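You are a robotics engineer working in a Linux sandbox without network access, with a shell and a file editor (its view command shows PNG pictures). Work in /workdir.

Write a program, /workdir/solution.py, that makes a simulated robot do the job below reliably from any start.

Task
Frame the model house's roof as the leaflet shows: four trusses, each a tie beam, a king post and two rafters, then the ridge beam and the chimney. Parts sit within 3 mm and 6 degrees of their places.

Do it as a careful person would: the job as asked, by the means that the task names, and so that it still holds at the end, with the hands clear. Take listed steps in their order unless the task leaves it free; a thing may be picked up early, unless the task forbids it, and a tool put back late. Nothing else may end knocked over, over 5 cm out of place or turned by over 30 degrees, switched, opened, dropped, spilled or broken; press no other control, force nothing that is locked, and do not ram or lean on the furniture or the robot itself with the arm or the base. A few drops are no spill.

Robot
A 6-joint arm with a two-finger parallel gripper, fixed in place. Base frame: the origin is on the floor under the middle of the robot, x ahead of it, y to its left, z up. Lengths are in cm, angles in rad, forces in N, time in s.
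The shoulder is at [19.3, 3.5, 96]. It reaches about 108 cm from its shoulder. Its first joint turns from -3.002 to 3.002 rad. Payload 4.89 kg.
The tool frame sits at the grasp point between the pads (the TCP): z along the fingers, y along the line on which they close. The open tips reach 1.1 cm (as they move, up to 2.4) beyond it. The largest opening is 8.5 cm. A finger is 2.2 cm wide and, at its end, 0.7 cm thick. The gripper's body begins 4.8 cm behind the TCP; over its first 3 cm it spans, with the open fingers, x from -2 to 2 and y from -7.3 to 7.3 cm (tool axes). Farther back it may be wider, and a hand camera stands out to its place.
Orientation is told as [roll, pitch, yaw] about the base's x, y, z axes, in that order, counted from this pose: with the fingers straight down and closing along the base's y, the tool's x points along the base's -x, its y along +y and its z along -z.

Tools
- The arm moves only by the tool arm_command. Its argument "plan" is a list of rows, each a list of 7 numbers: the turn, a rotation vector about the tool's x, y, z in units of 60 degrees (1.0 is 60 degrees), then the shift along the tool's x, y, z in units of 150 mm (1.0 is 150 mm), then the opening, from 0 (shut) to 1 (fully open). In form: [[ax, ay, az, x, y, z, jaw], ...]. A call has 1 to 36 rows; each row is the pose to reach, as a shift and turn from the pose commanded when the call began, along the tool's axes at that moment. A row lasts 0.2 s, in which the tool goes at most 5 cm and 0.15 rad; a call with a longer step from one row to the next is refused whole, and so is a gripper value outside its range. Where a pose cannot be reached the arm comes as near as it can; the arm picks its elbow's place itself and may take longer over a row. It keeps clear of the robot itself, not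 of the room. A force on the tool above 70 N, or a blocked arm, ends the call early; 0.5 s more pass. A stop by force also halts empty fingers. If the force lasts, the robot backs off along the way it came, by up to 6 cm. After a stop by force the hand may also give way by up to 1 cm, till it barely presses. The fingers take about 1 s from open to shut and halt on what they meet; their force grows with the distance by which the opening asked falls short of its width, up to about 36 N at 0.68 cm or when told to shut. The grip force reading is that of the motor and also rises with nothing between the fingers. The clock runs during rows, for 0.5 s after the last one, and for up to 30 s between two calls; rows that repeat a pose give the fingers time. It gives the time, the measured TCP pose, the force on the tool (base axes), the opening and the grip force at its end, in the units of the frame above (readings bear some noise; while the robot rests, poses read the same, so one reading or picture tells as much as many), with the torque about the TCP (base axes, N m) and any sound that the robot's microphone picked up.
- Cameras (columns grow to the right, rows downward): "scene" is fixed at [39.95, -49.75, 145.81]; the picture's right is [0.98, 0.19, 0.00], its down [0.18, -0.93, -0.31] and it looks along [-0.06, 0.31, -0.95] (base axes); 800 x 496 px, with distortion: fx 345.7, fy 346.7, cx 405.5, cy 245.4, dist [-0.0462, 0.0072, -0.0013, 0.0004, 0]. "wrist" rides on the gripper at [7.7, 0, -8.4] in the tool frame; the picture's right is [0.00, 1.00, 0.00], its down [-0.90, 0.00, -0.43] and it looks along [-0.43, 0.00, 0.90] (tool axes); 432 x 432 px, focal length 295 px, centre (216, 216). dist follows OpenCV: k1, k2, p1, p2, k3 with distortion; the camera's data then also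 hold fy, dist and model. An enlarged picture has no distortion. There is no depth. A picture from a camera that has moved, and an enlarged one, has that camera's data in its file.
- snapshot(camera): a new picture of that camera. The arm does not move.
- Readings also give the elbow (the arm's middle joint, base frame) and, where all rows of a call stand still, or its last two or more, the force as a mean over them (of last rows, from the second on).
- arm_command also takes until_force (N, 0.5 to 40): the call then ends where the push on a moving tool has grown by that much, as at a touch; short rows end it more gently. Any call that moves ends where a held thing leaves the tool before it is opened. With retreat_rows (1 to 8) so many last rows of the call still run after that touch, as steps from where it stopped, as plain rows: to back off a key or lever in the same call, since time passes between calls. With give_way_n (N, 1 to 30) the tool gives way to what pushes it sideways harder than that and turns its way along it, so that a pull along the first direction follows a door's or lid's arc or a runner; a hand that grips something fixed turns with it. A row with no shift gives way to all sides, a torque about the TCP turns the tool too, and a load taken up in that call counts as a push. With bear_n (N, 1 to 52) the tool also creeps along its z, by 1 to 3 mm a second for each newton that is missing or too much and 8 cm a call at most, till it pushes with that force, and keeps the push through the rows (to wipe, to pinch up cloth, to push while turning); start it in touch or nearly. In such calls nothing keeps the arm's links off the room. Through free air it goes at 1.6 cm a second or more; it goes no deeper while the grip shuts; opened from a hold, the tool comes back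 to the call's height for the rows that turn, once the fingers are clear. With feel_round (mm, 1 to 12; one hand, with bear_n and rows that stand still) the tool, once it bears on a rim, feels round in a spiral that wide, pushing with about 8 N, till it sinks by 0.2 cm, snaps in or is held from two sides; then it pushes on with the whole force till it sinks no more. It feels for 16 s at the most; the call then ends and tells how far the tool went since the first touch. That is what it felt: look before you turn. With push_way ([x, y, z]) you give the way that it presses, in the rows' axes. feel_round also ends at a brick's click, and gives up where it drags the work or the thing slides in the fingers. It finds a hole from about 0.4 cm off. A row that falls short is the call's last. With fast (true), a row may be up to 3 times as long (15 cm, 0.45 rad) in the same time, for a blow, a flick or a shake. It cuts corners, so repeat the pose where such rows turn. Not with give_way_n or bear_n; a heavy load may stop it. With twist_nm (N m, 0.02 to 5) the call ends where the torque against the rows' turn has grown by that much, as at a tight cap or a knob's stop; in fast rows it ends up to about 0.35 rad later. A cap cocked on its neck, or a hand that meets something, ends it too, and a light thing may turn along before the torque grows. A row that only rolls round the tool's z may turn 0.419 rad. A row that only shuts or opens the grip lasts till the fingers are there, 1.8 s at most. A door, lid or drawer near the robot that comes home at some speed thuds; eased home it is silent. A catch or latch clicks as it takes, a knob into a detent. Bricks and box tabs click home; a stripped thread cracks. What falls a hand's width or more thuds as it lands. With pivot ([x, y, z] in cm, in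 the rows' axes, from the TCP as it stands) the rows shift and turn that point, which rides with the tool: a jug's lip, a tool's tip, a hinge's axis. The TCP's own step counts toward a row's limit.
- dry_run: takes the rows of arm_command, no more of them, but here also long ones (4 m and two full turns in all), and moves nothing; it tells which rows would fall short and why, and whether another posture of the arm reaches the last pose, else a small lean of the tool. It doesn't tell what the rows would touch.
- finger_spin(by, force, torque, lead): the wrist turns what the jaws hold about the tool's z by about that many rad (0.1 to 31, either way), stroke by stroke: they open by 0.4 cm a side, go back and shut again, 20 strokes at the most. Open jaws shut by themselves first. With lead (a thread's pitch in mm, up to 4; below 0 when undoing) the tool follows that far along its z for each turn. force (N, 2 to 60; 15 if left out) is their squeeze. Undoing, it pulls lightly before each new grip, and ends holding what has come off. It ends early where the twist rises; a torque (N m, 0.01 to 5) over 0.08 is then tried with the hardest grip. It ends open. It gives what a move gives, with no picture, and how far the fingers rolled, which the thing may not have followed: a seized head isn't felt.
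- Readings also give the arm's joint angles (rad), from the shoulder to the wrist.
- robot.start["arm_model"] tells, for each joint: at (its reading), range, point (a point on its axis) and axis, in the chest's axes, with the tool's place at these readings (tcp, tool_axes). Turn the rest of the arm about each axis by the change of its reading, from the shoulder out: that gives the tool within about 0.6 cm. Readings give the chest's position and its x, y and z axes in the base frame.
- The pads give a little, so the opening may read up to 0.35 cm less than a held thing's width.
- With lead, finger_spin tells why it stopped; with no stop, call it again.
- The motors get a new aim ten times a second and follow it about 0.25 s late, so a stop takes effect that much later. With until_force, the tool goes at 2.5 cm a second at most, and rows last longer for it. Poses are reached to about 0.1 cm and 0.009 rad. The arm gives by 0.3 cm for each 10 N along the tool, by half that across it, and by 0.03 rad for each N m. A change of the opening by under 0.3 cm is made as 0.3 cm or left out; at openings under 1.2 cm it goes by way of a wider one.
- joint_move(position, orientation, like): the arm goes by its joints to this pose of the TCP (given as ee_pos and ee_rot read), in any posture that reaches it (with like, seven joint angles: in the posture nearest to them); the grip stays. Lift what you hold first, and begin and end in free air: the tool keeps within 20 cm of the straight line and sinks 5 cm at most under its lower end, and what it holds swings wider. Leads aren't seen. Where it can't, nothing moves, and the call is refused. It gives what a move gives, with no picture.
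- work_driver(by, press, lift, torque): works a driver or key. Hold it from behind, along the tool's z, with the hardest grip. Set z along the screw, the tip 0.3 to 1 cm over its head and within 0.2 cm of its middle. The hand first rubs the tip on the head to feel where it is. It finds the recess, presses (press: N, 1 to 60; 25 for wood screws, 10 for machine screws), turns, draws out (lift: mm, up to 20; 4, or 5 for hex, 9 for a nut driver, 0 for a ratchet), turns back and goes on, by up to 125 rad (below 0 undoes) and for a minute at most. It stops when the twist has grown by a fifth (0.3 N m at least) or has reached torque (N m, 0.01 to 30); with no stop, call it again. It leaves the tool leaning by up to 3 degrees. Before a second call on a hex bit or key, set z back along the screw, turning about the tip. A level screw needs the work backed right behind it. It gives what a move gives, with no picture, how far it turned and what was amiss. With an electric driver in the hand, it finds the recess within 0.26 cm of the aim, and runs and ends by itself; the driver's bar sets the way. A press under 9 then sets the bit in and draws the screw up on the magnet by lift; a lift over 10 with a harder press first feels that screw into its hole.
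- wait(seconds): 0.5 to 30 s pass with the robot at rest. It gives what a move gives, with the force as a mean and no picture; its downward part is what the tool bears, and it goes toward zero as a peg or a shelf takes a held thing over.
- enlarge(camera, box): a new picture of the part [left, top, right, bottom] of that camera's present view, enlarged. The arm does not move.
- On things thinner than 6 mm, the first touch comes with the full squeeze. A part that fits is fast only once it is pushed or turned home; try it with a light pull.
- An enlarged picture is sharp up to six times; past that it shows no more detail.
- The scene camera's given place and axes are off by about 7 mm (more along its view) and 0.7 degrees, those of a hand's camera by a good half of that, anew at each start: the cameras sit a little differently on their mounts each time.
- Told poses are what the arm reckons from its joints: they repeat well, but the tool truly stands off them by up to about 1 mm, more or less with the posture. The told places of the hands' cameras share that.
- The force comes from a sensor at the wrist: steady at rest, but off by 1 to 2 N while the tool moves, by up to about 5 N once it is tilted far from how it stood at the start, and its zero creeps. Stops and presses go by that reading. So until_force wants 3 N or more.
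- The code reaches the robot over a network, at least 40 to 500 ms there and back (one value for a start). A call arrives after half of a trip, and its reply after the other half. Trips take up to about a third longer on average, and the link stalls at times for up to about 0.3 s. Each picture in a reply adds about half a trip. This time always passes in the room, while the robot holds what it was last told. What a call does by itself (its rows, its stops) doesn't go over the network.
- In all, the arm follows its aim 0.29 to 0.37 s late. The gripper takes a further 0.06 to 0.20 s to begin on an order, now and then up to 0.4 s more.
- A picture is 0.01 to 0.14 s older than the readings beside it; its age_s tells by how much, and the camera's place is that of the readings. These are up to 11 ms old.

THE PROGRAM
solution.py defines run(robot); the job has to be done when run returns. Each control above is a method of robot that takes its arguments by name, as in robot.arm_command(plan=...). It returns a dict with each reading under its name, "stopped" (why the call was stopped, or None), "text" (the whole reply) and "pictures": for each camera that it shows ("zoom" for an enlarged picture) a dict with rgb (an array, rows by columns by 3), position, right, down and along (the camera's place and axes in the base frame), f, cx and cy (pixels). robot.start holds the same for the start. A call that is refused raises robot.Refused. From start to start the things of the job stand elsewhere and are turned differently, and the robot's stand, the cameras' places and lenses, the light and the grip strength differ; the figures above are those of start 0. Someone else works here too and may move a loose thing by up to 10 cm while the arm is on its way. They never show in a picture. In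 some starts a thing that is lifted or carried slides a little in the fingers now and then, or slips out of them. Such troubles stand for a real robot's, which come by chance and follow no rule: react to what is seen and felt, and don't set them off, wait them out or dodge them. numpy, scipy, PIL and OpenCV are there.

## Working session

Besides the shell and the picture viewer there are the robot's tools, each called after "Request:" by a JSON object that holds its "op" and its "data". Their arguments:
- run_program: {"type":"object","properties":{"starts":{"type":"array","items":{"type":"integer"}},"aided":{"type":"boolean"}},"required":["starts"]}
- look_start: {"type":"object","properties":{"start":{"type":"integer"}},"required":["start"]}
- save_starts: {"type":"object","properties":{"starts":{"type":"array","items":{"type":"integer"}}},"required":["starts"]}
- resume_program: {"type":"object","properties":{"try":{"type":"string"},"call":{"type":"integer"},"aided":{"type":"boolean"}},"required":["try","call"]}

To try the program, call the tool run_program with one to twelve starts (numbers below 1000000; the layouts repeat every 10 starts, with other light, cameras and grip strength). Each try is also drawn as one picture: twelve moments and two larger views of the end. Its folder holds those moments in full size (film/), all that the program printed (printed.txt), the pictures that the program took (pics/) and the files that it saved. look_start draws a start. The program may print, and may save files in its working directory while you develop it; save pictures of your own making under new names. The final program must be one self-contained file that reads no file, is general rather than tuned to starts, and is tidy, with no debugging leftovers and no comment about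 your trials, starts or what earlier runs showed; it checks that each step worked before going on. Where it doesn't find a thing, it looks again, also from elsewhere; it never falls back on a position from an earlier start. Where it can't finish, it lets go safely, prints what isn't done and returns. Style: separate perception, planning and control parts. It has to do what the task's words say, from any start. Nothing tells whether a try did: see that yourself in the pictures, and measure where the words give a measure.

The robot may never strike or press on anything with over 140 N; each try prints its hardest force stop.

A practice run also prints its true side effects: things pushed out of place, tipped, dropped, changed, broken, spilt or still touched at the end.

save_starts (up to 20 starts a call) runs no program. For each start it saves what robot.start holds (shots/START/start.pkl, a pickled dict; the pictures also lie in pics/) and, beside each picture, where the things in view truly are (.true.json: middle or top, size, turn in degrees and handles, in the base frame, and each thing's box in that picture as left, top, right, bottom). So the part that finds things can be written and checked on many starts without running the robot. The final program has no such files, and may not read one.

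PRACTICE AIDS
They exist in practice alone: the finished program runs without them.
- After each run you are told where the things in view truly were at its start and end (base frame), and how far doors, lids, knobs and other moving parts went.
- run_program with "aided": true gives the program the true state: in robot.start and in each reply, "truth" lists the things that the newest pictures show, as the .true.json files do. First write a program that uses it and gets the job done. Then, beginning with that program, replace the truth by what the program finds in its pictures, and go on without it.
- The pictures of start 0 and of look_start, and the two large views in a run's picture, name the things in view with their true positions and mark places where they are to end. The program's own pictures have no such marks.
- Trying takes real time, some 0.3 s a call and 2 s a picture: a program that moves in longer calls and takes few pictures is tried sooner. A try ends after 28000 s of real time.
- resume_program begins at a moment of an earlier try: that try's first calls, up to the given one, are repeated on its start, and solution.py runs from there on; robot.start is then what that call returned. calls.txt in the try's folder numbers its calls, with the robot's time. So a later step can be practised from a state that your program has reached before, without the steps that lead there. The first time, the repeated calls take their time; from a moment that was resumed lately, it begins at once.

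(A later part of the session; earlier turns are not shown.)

```bash
cd /workdir; cat src/30_fit* src/32_find*
```

```text
# ======================================================================================================
# Perception: pictures, and laying a drawing over them
# ======================================================================================================

BRIGHTNESS_AND_HUES = np.array([[1 / 3, 1 / 3, 1 / 3], [1, -1, 0], [0.5, 0.5, -1]], np.float32).T
POSTURE_ERROR, BY_PAINT = 0.05, 0.5
FLAT = np.array([1.0, 1.0, 0.001, 0.0001, 0.0001, 0.3])
FREE = np.array([1.0, 1.0, 0.7, 0.25, 0.25, 0.3])


def camera_pose(picture):
    axes = np.column_stack([picture["right"], picture["down"], picture["along"]])
    return pose(Rotation.from_matrix(axes).as_matrix(), picture["position"])


class Lens:
    """What all pictures of the hand camera share: its seat on the tool and the colour that it gives the table."""

    def __init__(self, picture, tool):
        self.told, self.error = inv(tool) @ camera_pose(picture), np.eye(4)
        self.f, self.size = picture["f"], picture["rgb"].shape[1]
        self.table_colour = None

    @property
    def seat(self):
        return self.told @ self.error

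    def pixels(self, points):
        """Where points, given in the tool frame, show in the whole picture or come nearest to it."""
        seen = apply(inv(self.seat), points)
        return np.clip(seen[:, :2] / np.maximum(seen[:, 2:], 1) * self.f + self.size / 2, 0, self.size)


class View:
    """One picture. offset is how far the hand truly stood off its told place."""

    def __init__(self, picture, lens, gap):
        self.lens, self.told, self.offset = lens, camera_pose(picture), np.zeros(3)
        self.rgb, self.f = picture["rgb"], picture["f"]
        self.centre = np.array([picture["cx"], picture["cy"]]) - 0.5
        self.size = np.array(self.rgb.shape[1::-1])
        self.tool, self.gap = self.told @ inv(lens.told), gap
        self.riders = [Body("hand", self.tool, hand_shape(round(gap, 1)), rides=True)]
        self.tones = cv2.GaussianBlur(self.rgb.astype(np.float32), (0, 0), 0.8) @ BRIGHTNESS_AND_HUES
        self.sketches, self.painted = {}, (None, None)

    @property
    def T(self):
        return self.told @ self.lens.error

    @property
    def paints(self):
        if self.painted[0] is not self.lens.table_colour:
            self.painted = self.lens.table_colour, paint_shares(self.rgb, self.lens.table_colour)
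        return self.painted[1]

    def place(self, body):
        """Where the hand, at this picture's posture, would have to reckon the body to be."""
        return body.T if body.rides else shift(-self.offset) @ body.T

    def project(self, points):
        """Pixels and depths of points."""
        seen = apply(inv(self.T), points)
        return seen[..., :2] / np.maximum(seen[..., 2:], 0.01) * self.f + self.centre, seen[..., 2]

    def rays(self, pixels):
        """Directions through pixels, one unit deep."""
        flat = (pixels - self.centre) / self.f
        return np.concatenate([flat, np.ones_like(flat[..., :1])], -1) @ self.T[:3, :3].T

    def shows(self, points, blockers):
        """Which points lie in the picture with nothing in front of them."""
        pixels, depth = self.project(points)
        shown = (pixels > 4).all(1) & (pixels < self.size - 5).all(1) & (depth > 1)
        eye = self.T[:3, 3]
        for body in blockers if shown.any() else ():
            to_body, which = body.middle - eye, np.flatnonzero(shown)
            if len(which) and (np.linalg.norm(np.cross(unit(points[which] - eye), to_body), axis=1) < body.shape.radius).any():
                shown[which] = ~body.shape.hides(body.T, eye, points[which])
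        return shown


class Trace:
    """The edges of one body that one view should show, and where the picture has them."""

    def __init__(self, view, body, others):
        self.view, self.body, shape = view, body, body.shape
        to_eye = apply(inv(body.T), view.T[:3, 3]) - shape.edge_points
        thickness = shape.thickness[shape.edge_hull] * view.f / np.linalg.norm(to_eye, axis=1)
        grazing = np.clip(3 / thickness, 0.06, 0.3) * (shape.edge_kind != PEG)
        one, other = ((unit(to_eye) * normal).sum(1) > grazing for normal in (shape.edge_n1, shape.edge_n2))
        which = np.flatnonzero(np.where(shape.edge_kind == PEG, one != other, one | other))
        blockers = [body] + [b for b in (*view.riders, *others) if b is not body and body.kind != "pads"]
        self.which = which[view.shows(apply(body.T, shape.edge_points[which]), blockers)]
        self.outline = (one != other)[self.which]
        self.telling = self.outline | (shape.edge_kind[self.which] == RIM)

    def search(self, reach):
        """Looks across each edge, reach cm to either side, for the nearest clear step.

        From afar that is where the body's paint ends, from near by it is any step in tone.
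        """
        view, T, shape = self.view, self.view.place(self.body), self.body.shape
        self.points = apply(T, shape.edge_points[self.which])
        self.pixels, depth = view.project(self.points)
        self.scale = view.f / np.maximum(depth, 1)
        along, outward = (view.project(self.points + 0.01 * way[self.which] @ T[:3, :3].T)[0] - self.pixels
                          for way in (shape.edge_along, shape.edge_n1 + shape.edge_n2))
        self.length = np.minimum(1, 100 * np.linalg.norm(along, axis=1) / self.scale)
        along = unit(along)
        self.across = along[:, ::-1] * (1, -1)
        self.across *= np.where((self.across * outward).sum(1) < 0, -1, 1)[:, None]
        self.reach = np.clip(reach * self.scale, 2.0, 60)[:, None]
        span = np.arange(-int(self.reach.max()) - 3, int(self.reach.max()) + 4)
        line = self.pixels[:, None] + span[:, None] * self.across[:, None]

        def profile(layer, zoom=1.0):
            return sum(cv2.remap(layer, (zoom * (line + side * along[:, None])).astype(np.float32), None, cv2.INTER_LINEAR,
                                 borderMode=cv2.BORDER_REPLICATE) for side in (-1.5, 0, 1.5)) / 3

        if reach > BY_PAINT:
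            paint = profile(view.paints[LOOKS[self.body.kind][0]], 0.5)
            painted = (shape.edge_hull == 0) if self.body.kind in TWO_TONED else shape.edge_kind == CORNER
            step = 0.5 * np.maximum(paint[:, :-2] - paint[:, 2:], 0) * (self.outline & painted[self.which])[:, None]
        else:
            tones = profile(view.tones)
            step = np.linalg.norm(tones[:, 2:] - tones[:, :-2], axis=2) / (tones[:, 1:-1, 0] + 30)
        before, here, after, span = step[:, :-2], step[:, 1:-1], step[:, 2:], span[2:-2]
        merit = ((here >= before) & (here > after) & (np.abs(span) <= self.reach)) * np.minimum(here, 0.2)
        best = np.arange(len(merit)), (merit * np.exp(-(span / self.reach) ** 2)).argmax(1)
        before, here, after = before[best], here[best], after[best]
        self.miss = span[best[1]] + np.clip((before - after) / np.minimum(before - 2 * here + after, -1e-9) / 2, -0.5, 0.5)
        self.clarity = (merit[best] > 0) * here ** 4 / (here ** 4 + 0.07 ** 4)
        return self

    def tally(self):
        """For each kind of edge, how much of it the picture bears out, and how much of it there is."""
        weight = self.search(0.12).length * self.telling
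        good = weight * self.clarity / (1 + (self.miss / (1.5 * self.noise)) ** 4)
        return np.array([np.bincount(self.body.shape.edge_kind[self.which], amount, 3) for amount in (good, weight)])

    @property
    def noise(self):
        return np.hypot(0.55, 0.025 * self.scale)


def traces(bodies, views, others):
    found = [Trace(view, body, others) for view in views for body in bodies if not body.rides or body in view.riders]
    return [trace for trace in found if len(trace.which) >= 5]


def fit(spreads, views, others, reaches, axes=np.eye(3), drift=POSTURE_ERROR, lens_spread=None):
    """Moves bodies till their edges lie on those of the pictures; what they bear goes with them.

    spreads tells for each body how far off it may be: three shifts and three turns, in the given axes.
    The views' offsets are found along with them, and so is the camera's seat if it has a lens_spread.
    """
    bodies, lens = list(spreads), views[0].lens
    standing = [body for body in dict.fromkeys([*bodies, *others]) if not body.rides]
    first_view = 6 * len(bodies)
    first_lens = first_view + 3 * len(views)
    spread = np.concatenate([*spreads.values(), np.full(3 * len(views), drift),
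                             np.zeros(6) if lens_spread is None else lens_spread])
    stiffness = 1 / np.maximum(spread, 1e-6) ** 2
    moved, found = np.zeros(len(spread)), None
    moved[first_view:first_lens] = np.ravel([view.offset for view in views]) * (drift > 0)
    for reach in reaches:
        found = found or traces(bodies, views, standing)
        normal, pull = np.diag(stiffness), -stiffness * moved
        for trace in found:
            view, body = trace.search(reach).view, trace.body
            seen = apply(inv(view.T), trace.points)
            slope = np.column_stack([trace.across, -(trace.across * seen[:, :2]).sum(1) / seen[:, 2]]) * trace.scale[:, None]
            world = slope @ view.T[:3, :3].T
            J, slots = [-world * (not body.rides), -slope, -np.cross(seen, slope)], []
            for mover in (body, body.bearer) if body.bearer in spreads else (body,):
                J += [world @ axes, np.cross(trace.points - mover.middle, world) @ axes]
                slots += [6 * bodies.index(mover) + k for k in range(6)]
            J, slots = np.hstack(J), np.r_[first_view + 3 * views.index(view) + np.arange(3), first_lens + np.arange(6), slots]
            tolerance = np.maximum(trace.noise, trace.reach[:, 0] / (1.5 if reach > BY_PAINT else 3))
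            weight = trace.clarity * trace.length / (1 + (trace.miss / tolerance) ** 2) / (2 * trace.noise) ** 2
            normal[np.ix_(slots, slots)] += J.T @ (J * weight[:, None])
            pull[slots] += J.T @ (weight * trace.miss)
        change = np.linalg.solve(normal, pull)
        moved += change
        for body, step in zip(bodies, change[:first_view].reshape(-1, 6)):
            motion = shift(body.middle + axes @ step[:3]) @ turn(axes @ step[3:]) @ shift(-body.middle)
            for carried in [body] + [b for b in standing if b.bearer is body]:
                carried.T = motion @ carried.T
        for view, step in zip(views, change[first_view:first_lens].reshape(-1, 3)):
            view.offset = view.offset + step
        if lens_spread is not None:
            lens.error = lens.error @ shift(change[-6:-3]) @ turn(change[-3:])
        if reach > 0.25:
            found = None


def agreement(body, views, others):
    """The share of a body's outline that the pictures bear out, and the share of it that they could."""
    good, total = np.sum([np.zeros((2, 3))] + [trace.tally() for trace in traces([body], views, others)], axis=(0, 2))
    return good / max(total, 1e-9), total / (0.25 * (body.shape.edge_kind != PEG).sum())


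# ======================================================================================================
# Perception: finding things by their colour
# ======================================================================================================

# Logarithms of red over green, green over blue and brightness, each against the table's; and their spreads.
PAINTS = {"grey": ((0.0, 0.0, -0.1), (0.04, 0.05, 0.22)), "white": ((0.04, 0.09, 0.6), (0.04, 0.06, 0.2)),
          "pale": ((0.13, 0.29, 0.5), (0.035, 0.07, 0.35)), "tan": ((0.26, 0.36, 0.1), (0.04, 0.07, 0.35)),
          "red": ((0.51, 0.41, -0.25), (0.06, 0.07, 0.35)), "brick": ((0.58, 0.22, -0.6), (0.08, 0.05, 0.35)),
          "dark": ((0.3, 0.25, -0.85), (0.08, 0.08, 0.25)), "black": ((0.0, 0.05, -0.9), (0.08, 0.08, 0.3))}
# For each kind: its own paint, the paints of what may be in front of it, and the fineness of the search in cm.
LOOKS = {"house": ("pale", (), 1.0), "leaflet": ("white", ("pale", "tan", "red", "brick", "dark"), 1.5),
         "chimney": ("brick", ("white",), 0.5), "post": ("dark", ("tan",), 0.4), "stand": ("tan", ("dark",), 0.5),
         "rack": ("tan", ("red",), 0.7), "holder": ("tan", ("red",), 0.4), "tie": ("pale", (), 0.45),
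         "ridge": ("white", (), 0.45), "rafter": ("red", (), 0.4), "pads": ("black", (), 0)}
TWO_TONED = ("house", "leaflet", "chimney")
ALSO_PAINTED = {"house": ("white", "tan"), "leaflet": tuple(PAINTS), "chimney": ("red", "dark", "white"),
                "post": ("brick", "red", "tan"), "stand": ("pale",), "rack": ("pale", "dark"),
                "holder": ("pale", "dark"), "tie": ("white", "tan"), "ridge": (), "rafter": ("brick", "dark", "tan"),
                "hand": tuple(PAINTS)}
LONG_AXIS = {"tie": X, "ridge": X, "post": Z, "chimney": Z, "rafter": unit((FOOT_HOLE - HEAD_HOLE, 0, -RAFTER_RISE))}
LOOKALIKES = {"tie": turn(X, np.pi / 2), "ridge": turn(X, np.pi / 2), "rafter": turn(Y, np.pi)}


def log_colours(rgb):
    red, green, blue = np.moveaxis(np.log(np.asarray(rgb, np.float32) + 4), -1, 0)
    return np.stack([red - green, green - blue, green], -1)


def table_colour(views):
    """The table is the least yellow of the broad, evenly lit stretches below the hand."""
    colours = np.vstack([log_colours(cv2.blur(view.rgb, (5, 5))[:260:4, ::4]).reshape(-1, 3) for view in views])
    colours = colours[np.abs(colours[:, 2] - np.median(colours[:, 2])) < 0.5]
    warmth = colours[:, 0] + colours[:, 1]
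    return np.median(colours[warmth < np.percentile(warmth, 25)], axis=0)


def paint_shares(rgb, table):
    """For every second pixel, how likely each paint is."""
    colours = log_colours(cv2.GaussianBlur(rgb, (0, 0), 0.8)[::2, ::2]) - table
    bare = (np.abs(colours) < (0.04, 0.05, 0.4)).all(-1)
    colours[..., 2] -= np.median(colours[bare, 2]) if bare.mean() > 0.1 else 0
    likely = np.array([(1 + (((colours - mean) / spread) ** 2).sum(-1) / 8) ** -5.5 for mean, spread in PAINTS.values()])
    return dict(zip(PAINTS, (likely / (likely.sum(0) + 1e-4)).astype(np.float32)))


def sketch(view, body):
    """The depth of a body at every second pixel of a view; infinite where it is not."""
    T = view.place(body)
    if body not in view.sketches or not np.array_equal(view.sketches[body][0], T):
        depths, back = np.full(view.size[::-1] // 2, np.inf, np.float32), inv(T)
        for k, corners in enumerate(body.shape.hulls):
            pixels, depth = view.project(apply(T, corners))
            (u0, v0), (u1, v1) = np.clip([pixels.min(0) / 2, pixels.max(0) / 2 + 1], 0, view.size // 2).astype(int)
            if u1 > u0 and v1 > v0 and depth.max() > 1:
                rays = view.rays(2.0 * np.stack(np.meshgrid(np.arange(u0, u1), np.arange(v0, v1)), -1)) @ back[:3, :3].T
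                window = depths[v0:v1, u0:u1]
                np.minimum(window, body.shape.meet(k, apply(back, view.T[:3, 3]), rays), out=window)
        view.sketches[body] = T.copy(), depths if np.isfinite(depths).any() else None
    return view.sketches[body][1]


def votes(view, kind, known):
    """Pixel by pixel: how much speaks for an unknown thing of a kind, and the depth at which known things begin."""
    paint, in_front, _ = LOOKS[kind]
    shares = view.paints
    nearest, explained = np.full_like(shares[paint], 999), np.zeros(shares[paint].shape, np.uint8)
    for body in (*known, *view.riders):
        depths = sketch(view, body) if body.kind != "pads" else None
        if depths is not None:
            nearest = np.minimum(nearest, depths)
            if paint in ALSO_PAINTED[body.kind] or paint == LOOKS[body.kind][0]:
                explained |= np.isfinite(depths)
    share = shares[paint]
    if kind == "ridge":
        width = int(2 * view.f / (view.T[2, 3] - known[0].T[2, 3])) + 2
        share = cv2.morphologyEx(share, cv2.MORPH_TOPHAT, np.ones((width, width)))
    against = 1 - share - 0.8 * sum(shares[other] for other in in_front)
    return share * (1 - cv2.dilate(explained, np.ones((3, 3)))) - 1.3 * against, cv2.erode(nearest, np.ones((3, 3)))


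class Volume:
    """A grid of cells over the table that holds the views' mean vote for an unknown thing in each."""

    def __init__(self, views, kind, known, low, high):
        self.cell, self.low = LOOKS[kind][2], np.array(low, float)
        nx, ny, nz = np.ceil((high - self.low) / self.cell).astype(int) + 1
        total, count = np.zeros((2, nz, ny, nx), np.float32)
        for view in views:
            vote, nearest = votes(view, kind, known)
            blur = max(0.3, self.cell * view.f / np.linalg.norm(view.T[2, 3] - low[2]) / 5)
            layers = np.dstack([cv2.GaussianBlur(vote, (0, 0), blur), nearest])
            lens = np.array([[view.f / 2, 0, view.centre[0] / 2], [0, view.f / 2, view.centre[1] / 2], [0, 0, 1]])
            matrix = lens @ (inv(view.T) @ pose(self.cell * np.eye(3), self.low))[:3]
            slant = (matrix[2, 0] * np.arange(nx) + matrix[2, 1] * np.arange(ny)[:, None]).astype(np.float32)
            for level in range(nz):
                plane = np.column_stack([matrix[:, :2], matrix[:, 3] + level * matrix[:, 2]])
                warped = cv2.warpPerspective(layers, plane, (int(nx), int(ny)), flags=cv2.INTER_NEAREST | cv2.WARP_INVERSE_MAP)
                depth = slant + np.float32(plane[2, 2])
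                seen = (depth > 3) & (depth < warped[..., 1] + 1.5 * self.cell)
                total[level] += warped[..., 0] * seen
                count[level] += seen
        self.values = total / (count + 0.4)

    def best(self, cells, attitudes, probes, ring, count):
        """The best poses that put a body's middle in one of the cells, turned by one of the attitudes."""
        pad = int(np.linalg.norm(ring, axis=1).max() / self.cell) + 2
        values = np.pad(self.values, ((1, 1), (pad, pad), (pad, pad)))
        values[0] = -1
        strides = np.array([1, values.shape[2], values.shape[1] * values.shape[2]])
        weights = np.r_[np.full(len(probes), 1 / len(probes)), np.full(len(ring), -0.3 / len(ring))].astype(np.float32)
        offsets = np.round(np.vstack([probes, ring]) @ attitudes.transpose(0, 2, 1) / self.cell) @ strides
        offsets, starts = offsets.T.astype(np.int32), ((cells + (pad, pad, 1)) @ strides).astype(np.int32)
        score = sum(values.take(starts[:, None] + offsets[k], mode="clip") for k in range(4)).ravel() * weights[0]
        pairs, done = np.arange(len(score)), 4
        for keep, upto in ((150000, 14), (15000, len(weights)), (count, len(weights))):
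            if len(pairs) > keep:
                kept = np.argpartition(-score, keep)[:keep]
                pairs, score = pairs[kept], score[kept]
            where, how = np.divmod(pairs, len(attitudes))
            for k in range(done, upto):
                score += weights[k] * values.take(starts[where] + offsets[k, how], mode="clip")
            done = upto
        order = np.argsort(-score)
        return score[order], attitudes[how[order]], self.low + self.cell * cells[where[order]]


@functools.lru_cache(None)
def probes_of(kind):
    """Points, counted from its middle, where a thing shows its own paint; and points around it that do not."""
    shape, cell = SHAPES[kind], LOOKS[kind][2]
    low, high = shape.corners.min(0), shape.corners.max(0)
    cloud = np.random.default_rng(0).uniform(low - 2.5 * cell, high + 2.5 * cell, (60000, 3))
    depth = shape.depth(cloud)
    inside, around = depth < -min(0.2, cell / 2), (depth > 1.3 * cell) & (depth < 2 * cell)
    x, y, z = cloud.T
    if kind == "house":
        inside &= (z < BASE_TOP) & ((np.abs(x) < WALL_X - 2.5) | (x < SOCKET_X) & (np.abs(y) > 4))
        around = around & (z > 0) & (z < BASE_TOP) | (depth < 0) & (z > WALL_TOP - 1)
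    elif kind == "leaflet":
        inside, around = (depth < 0) & (z > 1) & (z < 18), (depth > 2) & (z > 0) & (z < 1) & (x < 0)
    elif kind == "chimney":
        inside &= (z > CHIMNEY_TENON) & (z < 9)
        around &= z < 9
    elif kind not in PARTS:
        inside &= (np.hypot(x, y) > 1.5) | (kind != "holder")
        around &= (z > 0) & (z < high[2])
    return scattered(cloud[inside], 48) - shape.centre, scattered(cloud[around], 48) - shape.centre


@functools.lru_cache(None)
def attitudes_of(kind, any_way):
    """The ways in which a thing may be turned: as it was laid out, or any way at all."""
    step = min(10 * DEG, 1.5 * LOOKS[kind][2] / SHAPES[kind].radius)
    yaws = np.array([turn(Z, yaw)[:3, :3] for yaw in np.arange(0, 2 * np.pi, step)])
    if not any_way:
        return yaws[:len(yaws) // (1 if kind in ("house", "rack", "leaflet") else 2) + 1]
    axis = LONG_AXIS[kind]
    level = inv(frame(Y, axis) @ turn(Y, -np.pi / 2))
    rolls = {"rafter": np.arange(0, 360, 22.5), "post": np.arange(0, 180, 22.5), "chimney": (0, 45, 90, 135)}.get(kind, (0,))
    pitches = np.arange(0, 50 * DEG, 1.3 * step)
    pitches = np.r_[pitches, -pitches[1:], -np.pi / 2] if axis is Z else pitches
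    return np.vstack([yaws @ (turn(Y, pitch) @ turn(X, roll * DEG) @ level)[:3, :3] for pitch in pitches for roll in rolls])


def guesses(views, kind, known, low, high, any_way):
    """Poses at which an unknown thing of a kind may stand, in groups of rivals, the likeliest group first."""
    shape, (probes, ring) = SHAPES[kind], probes_of(kind)
    volume = Volume(views, kind, known, low, high)
    levels = np.arange(len(volume.values))
    if not any_way and kind != "house":
        levels = np.round([(shape.centre[2] - shape.corners[:, 2].min() + RACK_PLATE * (kind == "post")) / volume.cell]).astype(int)
    size = 2 * int(min(shape.radius / 2, 1 if kind in LONG_AXIS else 9) / volume.cell) + 1
    height = 0 if any_way else int(np.round(np.median(probes[:, 2]) / volume.cell))
    levels = levels[(levels + height >= 0) & (levels + height < len(volume.values))]
    promise = np.array([cv2.blur(np.maximum(volume.values[level + height], 0), (size, size)) for level in levels])
    promise -= 0.01 * volume.cell * levels[:, None, None] * any_way
    attitudes = attitudes_of(kind, any_way)
    first = np.argsort(-promise, axis=None)[:min((promise > 0.08).sum(), 8000000 // len(attitudes))]
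    if not len(first):
        return
    z, y, x = np.unravel_index(first, promise.shape)
    scores, turns, middles = volume.best(np.column_stack([x, y, levels[z]]), attitudes, probes, ring, 4000)
    points = probes[:24] @ turns.transpose(0, 2, 1) + middles[:, None]
    left = scores > 0.2
    while left.any():
        leader = left.argmax()
        distance = np.linalg.norm(middles - middles[leader], axis=1)
        rivals, group = np.flatnonzero(left & (distance < 2.5) & (scores > 0.7 * scores[leader])), []
        while len(rivals) and len(group) < (6 if any_way else 3):
            group.append(pose(turns[rivals[0]], middles[rivals[0]]) @ shift(-shape.centre))
            taken = cKDTree(probes @ turns[rivals[0]].T + middles[rivals[0]])
            rivals = rivals[taken.query(points[rivals])[0].max(1) > 0.2 * shape.radius ** 0.5 + 2 * volume.cell]
        yield scores[leader], group
        left &= distance > 2.5
```

```bash
cd /workdir; cat src/34_scene*
```

```text
# ======================================================================================================
# Perception: keeping track of the table
# ======================================================================================================

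FROM_AFAR, FROM_NEAR = (1.4, 1.0, 0.6), (0.35, 0.25, 0.15, 0.1)
BORNE_OUT, CERTAIN = 0.52, 0.7
UPRIGHT = np.array([1.0, 1.0, 1.0, 0.001, 0.001, 0.1])
NUDGED = np.array([0.15, 0.15, 0.15, 0.03, 0.03, 0.03])
PLAY = np.array([0.05, 0.05, 0.03, 0.008, 0.008, 0.015])
DRAGGED = np.array([0.15, 0.15, 0.02, 0.0005, 0.0005, 0.01])
GRIPPED = np.array([0.1, 0.05, 0.06, 0.005, 0.012, 0.005])
SLID = np.array([1.0, 0.05, 0.6, 0.005, 0.25, 0.005])
LAYOUT_ORDER = ("leaflet", "chimney", "rack", "post", "stand", "holder", "tie", "ridge", "rafter")


def paint_agreement(body, views, others):
    """The share of a body's visible probes that show its paint, and how many views' worth of them are visible."""
    probes = apply(body.T, probes_of(body.kind)[0] + body.shape.centre)
    paint, in_front, _ = LOOKS[body.kind]
    good = total = 0.0
    for view in views:
        shown = view.shows(probes, [b for b in (*view.riders, *others) if b is not body])
        u, v = np.round(view.project(probes[shown])[0] / 2).astype(int).T
        shares = view.paints
        good += shares[paint][v, u].sum()
        total += shown.sum() - 0.8 * sum(shares[other][v, u].sum() for other in in_front)
    return good / max(total, 1e-9), total / len(probes)


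def clearance(body, others):
    """How far a body is from the nearest of the others; below zero where it reaches into one."""
    near = [b for b in others if b is not body and np.linalg.norm(b.middle - body.middle) < b.shape.radius + body.shape.radius]
    points = apply(body.T, body.shape.surface[::3])
    gaps = [(b.shape.depth(apply(inv(b.T), points)).min(), b.kind in ("stand", "holder", "house")) for b in near]
    return min([9.0] + [max(gap, -0.3) if has_sockets else gap for gap, has_sockets in gaps])


@functools.lru_cache(None)
def resting_faces(kind, slope=0.0):
    """The planes on which a thing can lie still, even on such a slope."""
    shape = SHAPES[kind]
    weight, planes = shape.surface.mean(0), faces_of(shape.corners)[0]
    heights = -(planes[:, :3] @ weight + planes[:, 3])
    cosines = planes[:, :3] @ planes[:, :3].T
    steepest = cosines + slope * np.sqrt(np.maximum(1 - cosines ** 2, 0))
    return planes[(heights[:, None] * steepest <= heights + 1e-6).all(1)]


class Scene:
    """All that is known to stand on the table, and the load: a body whose pose is given in the tool frame."""

    def __init__(self):
        self.bodies, self.lost, self.built = [], [], {}
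        self.house = self.table = self.bounds = self.ground = self.load = None

    def of_kind(self, kind):
        return [body for body in self.bodies if body.kind == kind]

    def missing(self, kind):
        return COUNTS[kind] - len(self.of_kind(kind)) - (self.load is not None and self.load.kind == kind)

    def open_places(self):
        """What is left of the leaflet's first unfinished step."""
        return next(filter(None, ([place for place in step if place not in self.built] for step in STEPS)), [])

    def remove(self, body):
        self.bodies.remove(body)
        self.built = {place: part for place, part in self.built.items() if part is not body}

    def lose(self, body):
        """A thing is not where it was. Its old place stays barred till it is found."""
        self.remove(body)
        self.lost.append(body)

    def enter(self, part, places):
        """Counts a part as built in if it sits in one of the places."""
        self.built = {place: body for place, body in self.built.items() if body is not part}
        part.bearer = None
        for place in places:
            for T in place.poses if place.kind == part.kind else ():
                seated = Body(part.kind, self.house.T @ T)
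                if np.linalg.norm(seated.middle - part.middle) < 0.3 and apart(seated.T, part.T)[1] < 5 * DEG:
                    part.T, part.bearer, self.built[place] = part.T @ inv(T) @ place.T, self.house, part

    def play(self, place):
        """How far the parts that bear a place have it shifted and turned, in the house's frame."""
        if not place.joints:
            return np.eye(4)
        points = np.array([point for point, _ in place.joints])
        moved = np.array([apply(inv(self.house.T) @ self.built[below].T @ inv(below.T), point) if below else point
                          for point, below in place.joints]) - points
        middle, arms = points.mean(0), (points - points.mean(0)) * (1, 1, 0)
        yaw = np.cross(arms, moved)[:, 2].sum() / ((arms ** 2).sum() + 1e-9)
        return shift(middle + moved.mean(0) * (1, 1, 0)) @ turn(Z, yaw) @ shift(-middle)

    def merit(self, body, views, others):
        """How well the pictures, and the things around, bear a body out: 1 at best."""
        edges, _ = agreement(body, views, others)
        paint, seen = paint_agreement(body, views, others)
        merit = (0.6 * edges + 0.4 * paint) * min(1, 0.5 + seen)
        if body.kind not in PARTS:
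            return merit
        height, gap = apply(body.T, body.shape.corners)[:, 2].min() - self.table, clearance(body, others)
        return merit - 0.5 * max(0, -min(height, gap + 0.1) - 0.3) - 0.15 * np.clip(min(height, gap) - 0.6, 0, 2)

    def settle(self, body, views):
        """Lays a part flat where it nearly is, unless the pictures tell otherwise."""
        planes = resting_faces(body.kind)
        plane = planes[(planes[:, :3] @ body.T[2, :3]).argmin()]
        axis, height = np.cross(body.T[:3, :3] @ plane[:3], -Z), -plane[:3] @ body.shape.centre - plane[3]
        floor = self.table + RACK_PLATE * (body.kind == "post" and plane[2] < -0.99)
        if np.linalg.norm(axis) < 7 * DEG and abs(body.middle[2] - height - floor) < 0.45:
            flat = Body(body.kind, shift(*body.middle[:2], floor + height) @ turn(unit(axis), np.arcsin(np.linalg.norm(axis)))
                        @ shift(-body.middle) @ body.T)
            others = [b for b in self.bodies if b is not body]
            fit({flat: FLAT}, views, others, FROM_NEAR, drift=0)
            if agreement(flat, views, others)[0] > agreement(body, views, others)[0] - 0.06:
                body.T, body.flat = flat.T, True
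                return
        body.flat = False

    def take_up(self, part, tool, grasp):
        """Makes a part the load. The pads have squared it up between them; along them it sits as it lay."""
        error, pad = inv(tool) @ part.T @ grasp.T, np.array([0, 0, 1.5])
        kept = shift(apply(error, pad) * (1, 0, 1)) @ turn(Y, rotation_vector(error)[1]) @ shift(-pad)
        self.remove(part)
        self.load = Body(part.kind, kept @ inv(grasp.T))

    def set_down(self, tool, sunk):
        part, self.load = Body(self.load.kind, tool @ self.load.T), None
        part.flat, part.sunk, part.examined = False, sunk, True
        self.bodies.append(part)
        return part

    def tell_apart(self, body, views):
        """Of two ways round that look much alike, takes the one that the pictures favour; tells by how much."""
        others = [b for b in self.bodies if b is not body]
        twin = Body(body.kind, body.T @ LOOKALIKES[body.kind])
        for rival in (body, twin):
            fit({rival: FLAT if body.flat else FREE}, views, others, (0.25, 0.15, 0.1), drift=0)
        (share, size), (twin_share, twin_size) = (agreement(rival, views, others) for rival in (body, twin))
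        lead = ((twin_share - 0.35) * twin_size - (share - 0.35) * size) / max(size, twin_size, 1e-9)
        if lead > 0:
            body.T = twin.T
        return abs(lead)

    def best_of(self, kind, poses, views, spread, others):
        rivals = [Body(kind, T) for T in poses]
        for body in rivals:
            if spread is FLAT:
                body.T[2, 3] += self.table + RACK_PLATE * (kind == "post") - apply(body.T, body.shape.corners)[:, 2].min()
            fit({body: spread}, views, others, (2.5,) * (LOOKS[kind][2] >= 1) + FROM_AFAR + FROM_NEAR, drift=0)
        merits = [self.merit(body, views, others) for body in rivals]
        return rivals[np.argmax(merits)], max(merits)

    def detect(self, kind, views, low, high, any_way):
        """Looks for the missing things of a kind between two corners of the table, and adds those that it finds."""
        top = 18 if any_way or kind == "leaflet" else SHAPES[kind].corners[:, 2].max() + 1
        added = []
        while self.missing(kind) > 0:
            found = []
            groups = guesses(views, kind, self.bodies, (*low, self.table), (*high, self.table + top), any_way)
            for _, poses in itertools.islice(groups, self.missing(kind) + 4):
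                body, merit = self.best_of(kind, poses, views, FREE if any_way else FLAT, self.bodies)
                found.append((merit, body))
            fresh = []
            for merit, body in sorted(found, key=lambda pair: -pair[0]):
                clear = clearance(body, fresh) > 1.0
                if merit > max(BORNE_OUT, max(m for m, _ in found) - 0.15) and clear and self.missing(kind) > 0:
                    body.flat, body.merit = not any_way, merit
                    if any_way:
                        self.settle(body, views)
                    if kind in LOOKALIKES:
                        self.tell_apart(body, views)
                    self.bodies.append(body)
                    fresh.append(body)
            if not fresh:
                break
            added += fresh
        self.lost = [body for body in self.lost if self.missing(body.kind) > 0]
        return added

    def move(self, body, T):
        motion = T @ inv(body.T)
        for carried in [body] + [b for b in self.bodies if b.bearer is body]:
            carried.T = motion @ carried.T

    def confirm(self, body, views):
        """Refits a body to fresh views, from farther off if need be; tells whether they bear it out."""
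        others, found = [b for b in self.bodies if b is not body], []
        for spread, reaches in ((FLAT, FROM_NEAR), (FLAT, FROM_AFAR + FROM_NEAR)) if body.flat else (
                (NUDGED, FROM_NEAR), (FREE, FROM_AFAR + FROM_NEAR)):
            trial = Body(body.kind, body.T)
            fit({trial: spread}, views, others, reaches, drift=0)
            found.append((self.merit(trial, views, others), trial.T))
            if found[0][0] > CERTAIN:
                break
        body.merit, T = max(found, key=lambda pair: pair[0])
        if body.merit > BORNE_OUT:
            self.move(body, T)
        return body.merit > BORNE_OUT

    def relocate(self, body, views, radius):
        """Searches afresh around a body, and moves it to any pose that the views bear out better."""
        others, any_way = [b for b in self.bodies if b is not body and b.bearer is not body], body.kind in PARTS
        low, high = (*(body.middle[:2] - radius), self.table), (*(body.middle[:2] + radius), self.table + 18)
        for _, poses in itertools.islice(guesses(views, body.kind, others or [body], low, high, any_way), 3):
            rival, merit = self.best_of(body.kind, poses, views, FREE if any_way else FLAT, others)
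            if merit > max(body.merit + 0.03, BORNE_OUT) and np.abs(rival.middle - body.middle).max() < radius - body.shape.radius / 2:
                self.move(body, rival.T)
                body.merit = merit

    def examine(self, body, views):
        """Refits a body to close views from several sides; tells whether they bear it out."""
        body.flat = body.kind not in PARTS
        self.confirm(body, views)
        if body.merit < CERTAIN:
            self.relocate(body, views, body.shape.radius + (10 if body is self.house else 3))
        if body.merit < BORNE_OUT:
            return False
        if body.kind in PARTS:
            fit({body: FREE}, views, self.bodies, FROM_NEAR, drift=0)
            self.settle(body, views)
        if body.kind in LOOKALIKES and not body.bearer:
            self.tell_apart(body, views)
        body.examined, body.views = True, views
        return True

    def follow(self, body, view):
        """Refits a body to one fresh view, and to the last ones too if it has not moved since."""
        before = body.T
        if not self.confirm(body, [view]):
            return False
        distance, angle = apart(before @ shift(body.shape.centre), body.T @ shift(body.shape.centre))
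        if distance > 0.5 or angle > 0.1:
            body.views, body.examined = [], False
        if body.kind in ("tie", "ridge") and not body.examined:
            self.tell_apart(body, [view])
        if body.views and not body.flat:
            fit({body: NUDGED}, body.views + [view], self.bodies, FROM_NEAR[1:])
        body.views = body.views[-2:] + [view]
        return True

    def review(self, views):
        """Follows up the loose things that fresh views do not show where they were."""
        for body in [b for b in self.bodies if not b.bearer and b is not self.house]:
            paint, seen = paint_agreement(body, views, self.bodies)
            if seen > 0.7 and paint < 0.4 and not self.confirm(body, views):
                self.lose(body)

    def track(self, support, views):
        """Refits a support, and each part built into it within its play.

        Tells the share of the outlines, or of the pegs and holes if that is less, that the views bear out.
        """
        parts = self.built.items() if support is self.house else ()
        for place, part in parts:
            part.T = support.T @ place.T
        spreads = {support: DRAGGED, **{part: PLAY for _, part in parts}}
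        fit(spreads, views, self.bodies, FROM_NEAR)
        good, total = sum([trace.tally() for trace in traces(spreads, views, self.bodies)], np.zeros((2, 3)))
        return min((good.sum() + 10) / (total.sum() + 10), (good[1:].sum() + 5) / (total[1:].sum() + 5))

    def track_load(self, view):
        """Refits the load, which may have slid between the pads; tells whether the picture bears it out."""
        rider, found = view.riders[-1], []
        slides = [shift(x, 0, z) @ turn(Y, angle) for angle in (0, -0.15, 0.15, -0.3, 0.3, -0.5, 0.5)
                  for x, z in ((0, 0), (-0.6, 0), (0.6, 0), (0, 0.6))]
        for number, slide in enumerate([np.eye(4)] + slides):
            rider.T = view.tool @ shift(0, 0, 1.5) @ slide @ shift(0, 0, -1.5) @ self.load.T
            fit({rider: SLID if number else GRIPPED}, [view], self.bodies, (0.45, 0.45)[:2 * number] + FROM_NEAR,
                view.tool[:3, :3])
            found.append((agreement(rider, [view], self.bodies)[0] + 0.05 * (number == 0), rider.T))
            if number and max(share for share, _ in found) > CERTAIN:
                break
        self.load.merit, rider.T = max(found, key=lambda pair: pair[0])
        self.load.T = inv(view.tool) @ rider.T
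        return self.load.merit > 0.4

    def find_house(self, views, height):
        """Looks for the house on a table that lies somewhere below the given height; tells whether it is there."""
        views[0].lens.table_colour = table_colour(views)
        ground = np.vstack([view.T[:3, 3] + ray * (height - 30 - view.T[2, 3]) / ray[2] for view in views
                            for ray in view.rays(view.size * np.array([(0, 0), (1, 0), (0, 0.7), (1, 0.7)]))])
        groups = guesses(views, "house", [], (*ground.min(0)[:2], height - 45), (*ground.max(0)[:2], height - 12), False)
        found = [self.best_of("house", poses, views, 2 * UPRIGHT, []) for _, poses in itertools.islice(groups, 5)]
        house, merit = max(found, key=lambda pair: pair[1], default=(None, 0))
        if merit > 0.6:
            self.house, self.bodies, self.table = house, [house], house.T[2, 3]
        return merit > 0.6

    def calibrate(self, views):
        """Finds the camera's true seat from the fingertips, which ride with it, and from the house, which does not."""
        lens, house = views[0].lens, self.house
        wide = [view for view in views if view.f < 1.01 * lens.f]
        lens.table_colour = table_colour(sorted(wide, key=lambda view: np.linalg.norm(view.T[:3, 3] - house.middle))[:6])
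        pads = {Body("pads", view.tool, pads_shape(view.gap), rides=True): np.zeros(6) for view in wide[1::3]}
        for body, view in zip(pads, wide[1::3]):
            view.riders.append(body)
        fit(pads, wide[1::3], [], (1.5, 1.2, 1.0, 0.6, 0.3, 0.2, 0.1, 0.1), lens_spread=np.repeat((0.6, 0.0), 3))
        house.T = self.best_of("house", [house.T, house.T @ shift(-1.75, 0, 0) @ turn(Z, np.pi) @ shift(1.75, 0, 0),
                                         house.T @ turn(Z, np.pi)], views, UPRIGHT, [])[0].T
        fit({house: UPRIGHT, **pads}, views, [], (0.45, 0.45, 0.35, 0.3, 0.2, 0.15, 0.1, 0.1, 0.1),
            lens_spread=np.repeat((0.3, 0.01), 3))
        self.table = house.T[2, 3]
        eyes = np.array([view.T[:2, 3] for view in views] + [house.middle[:2]])
        self.bounds = np.minimum(eyes.min(0) - 16, house.middle[:2] - 50), np.maximum(eyes.max(0) + 16, house.middle[:2] + 50)

    def detect_layout(self, views):
        """Finds what is missing of the things as they are laid out; the table is known to reach as far as they do."""
        for kind in LAYOUT_ORDER:
            for body in self.detect(kind, views, *self.bounds, kind == "rafter"):
                body.sunk = POST_TENON * (kind == "post")
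        self.ground = ConvexHull(np.vstack([apply(body.T, body.shape.corners)[:, :2] for body in self.bodies if body.kind != "leaflet"]))
```

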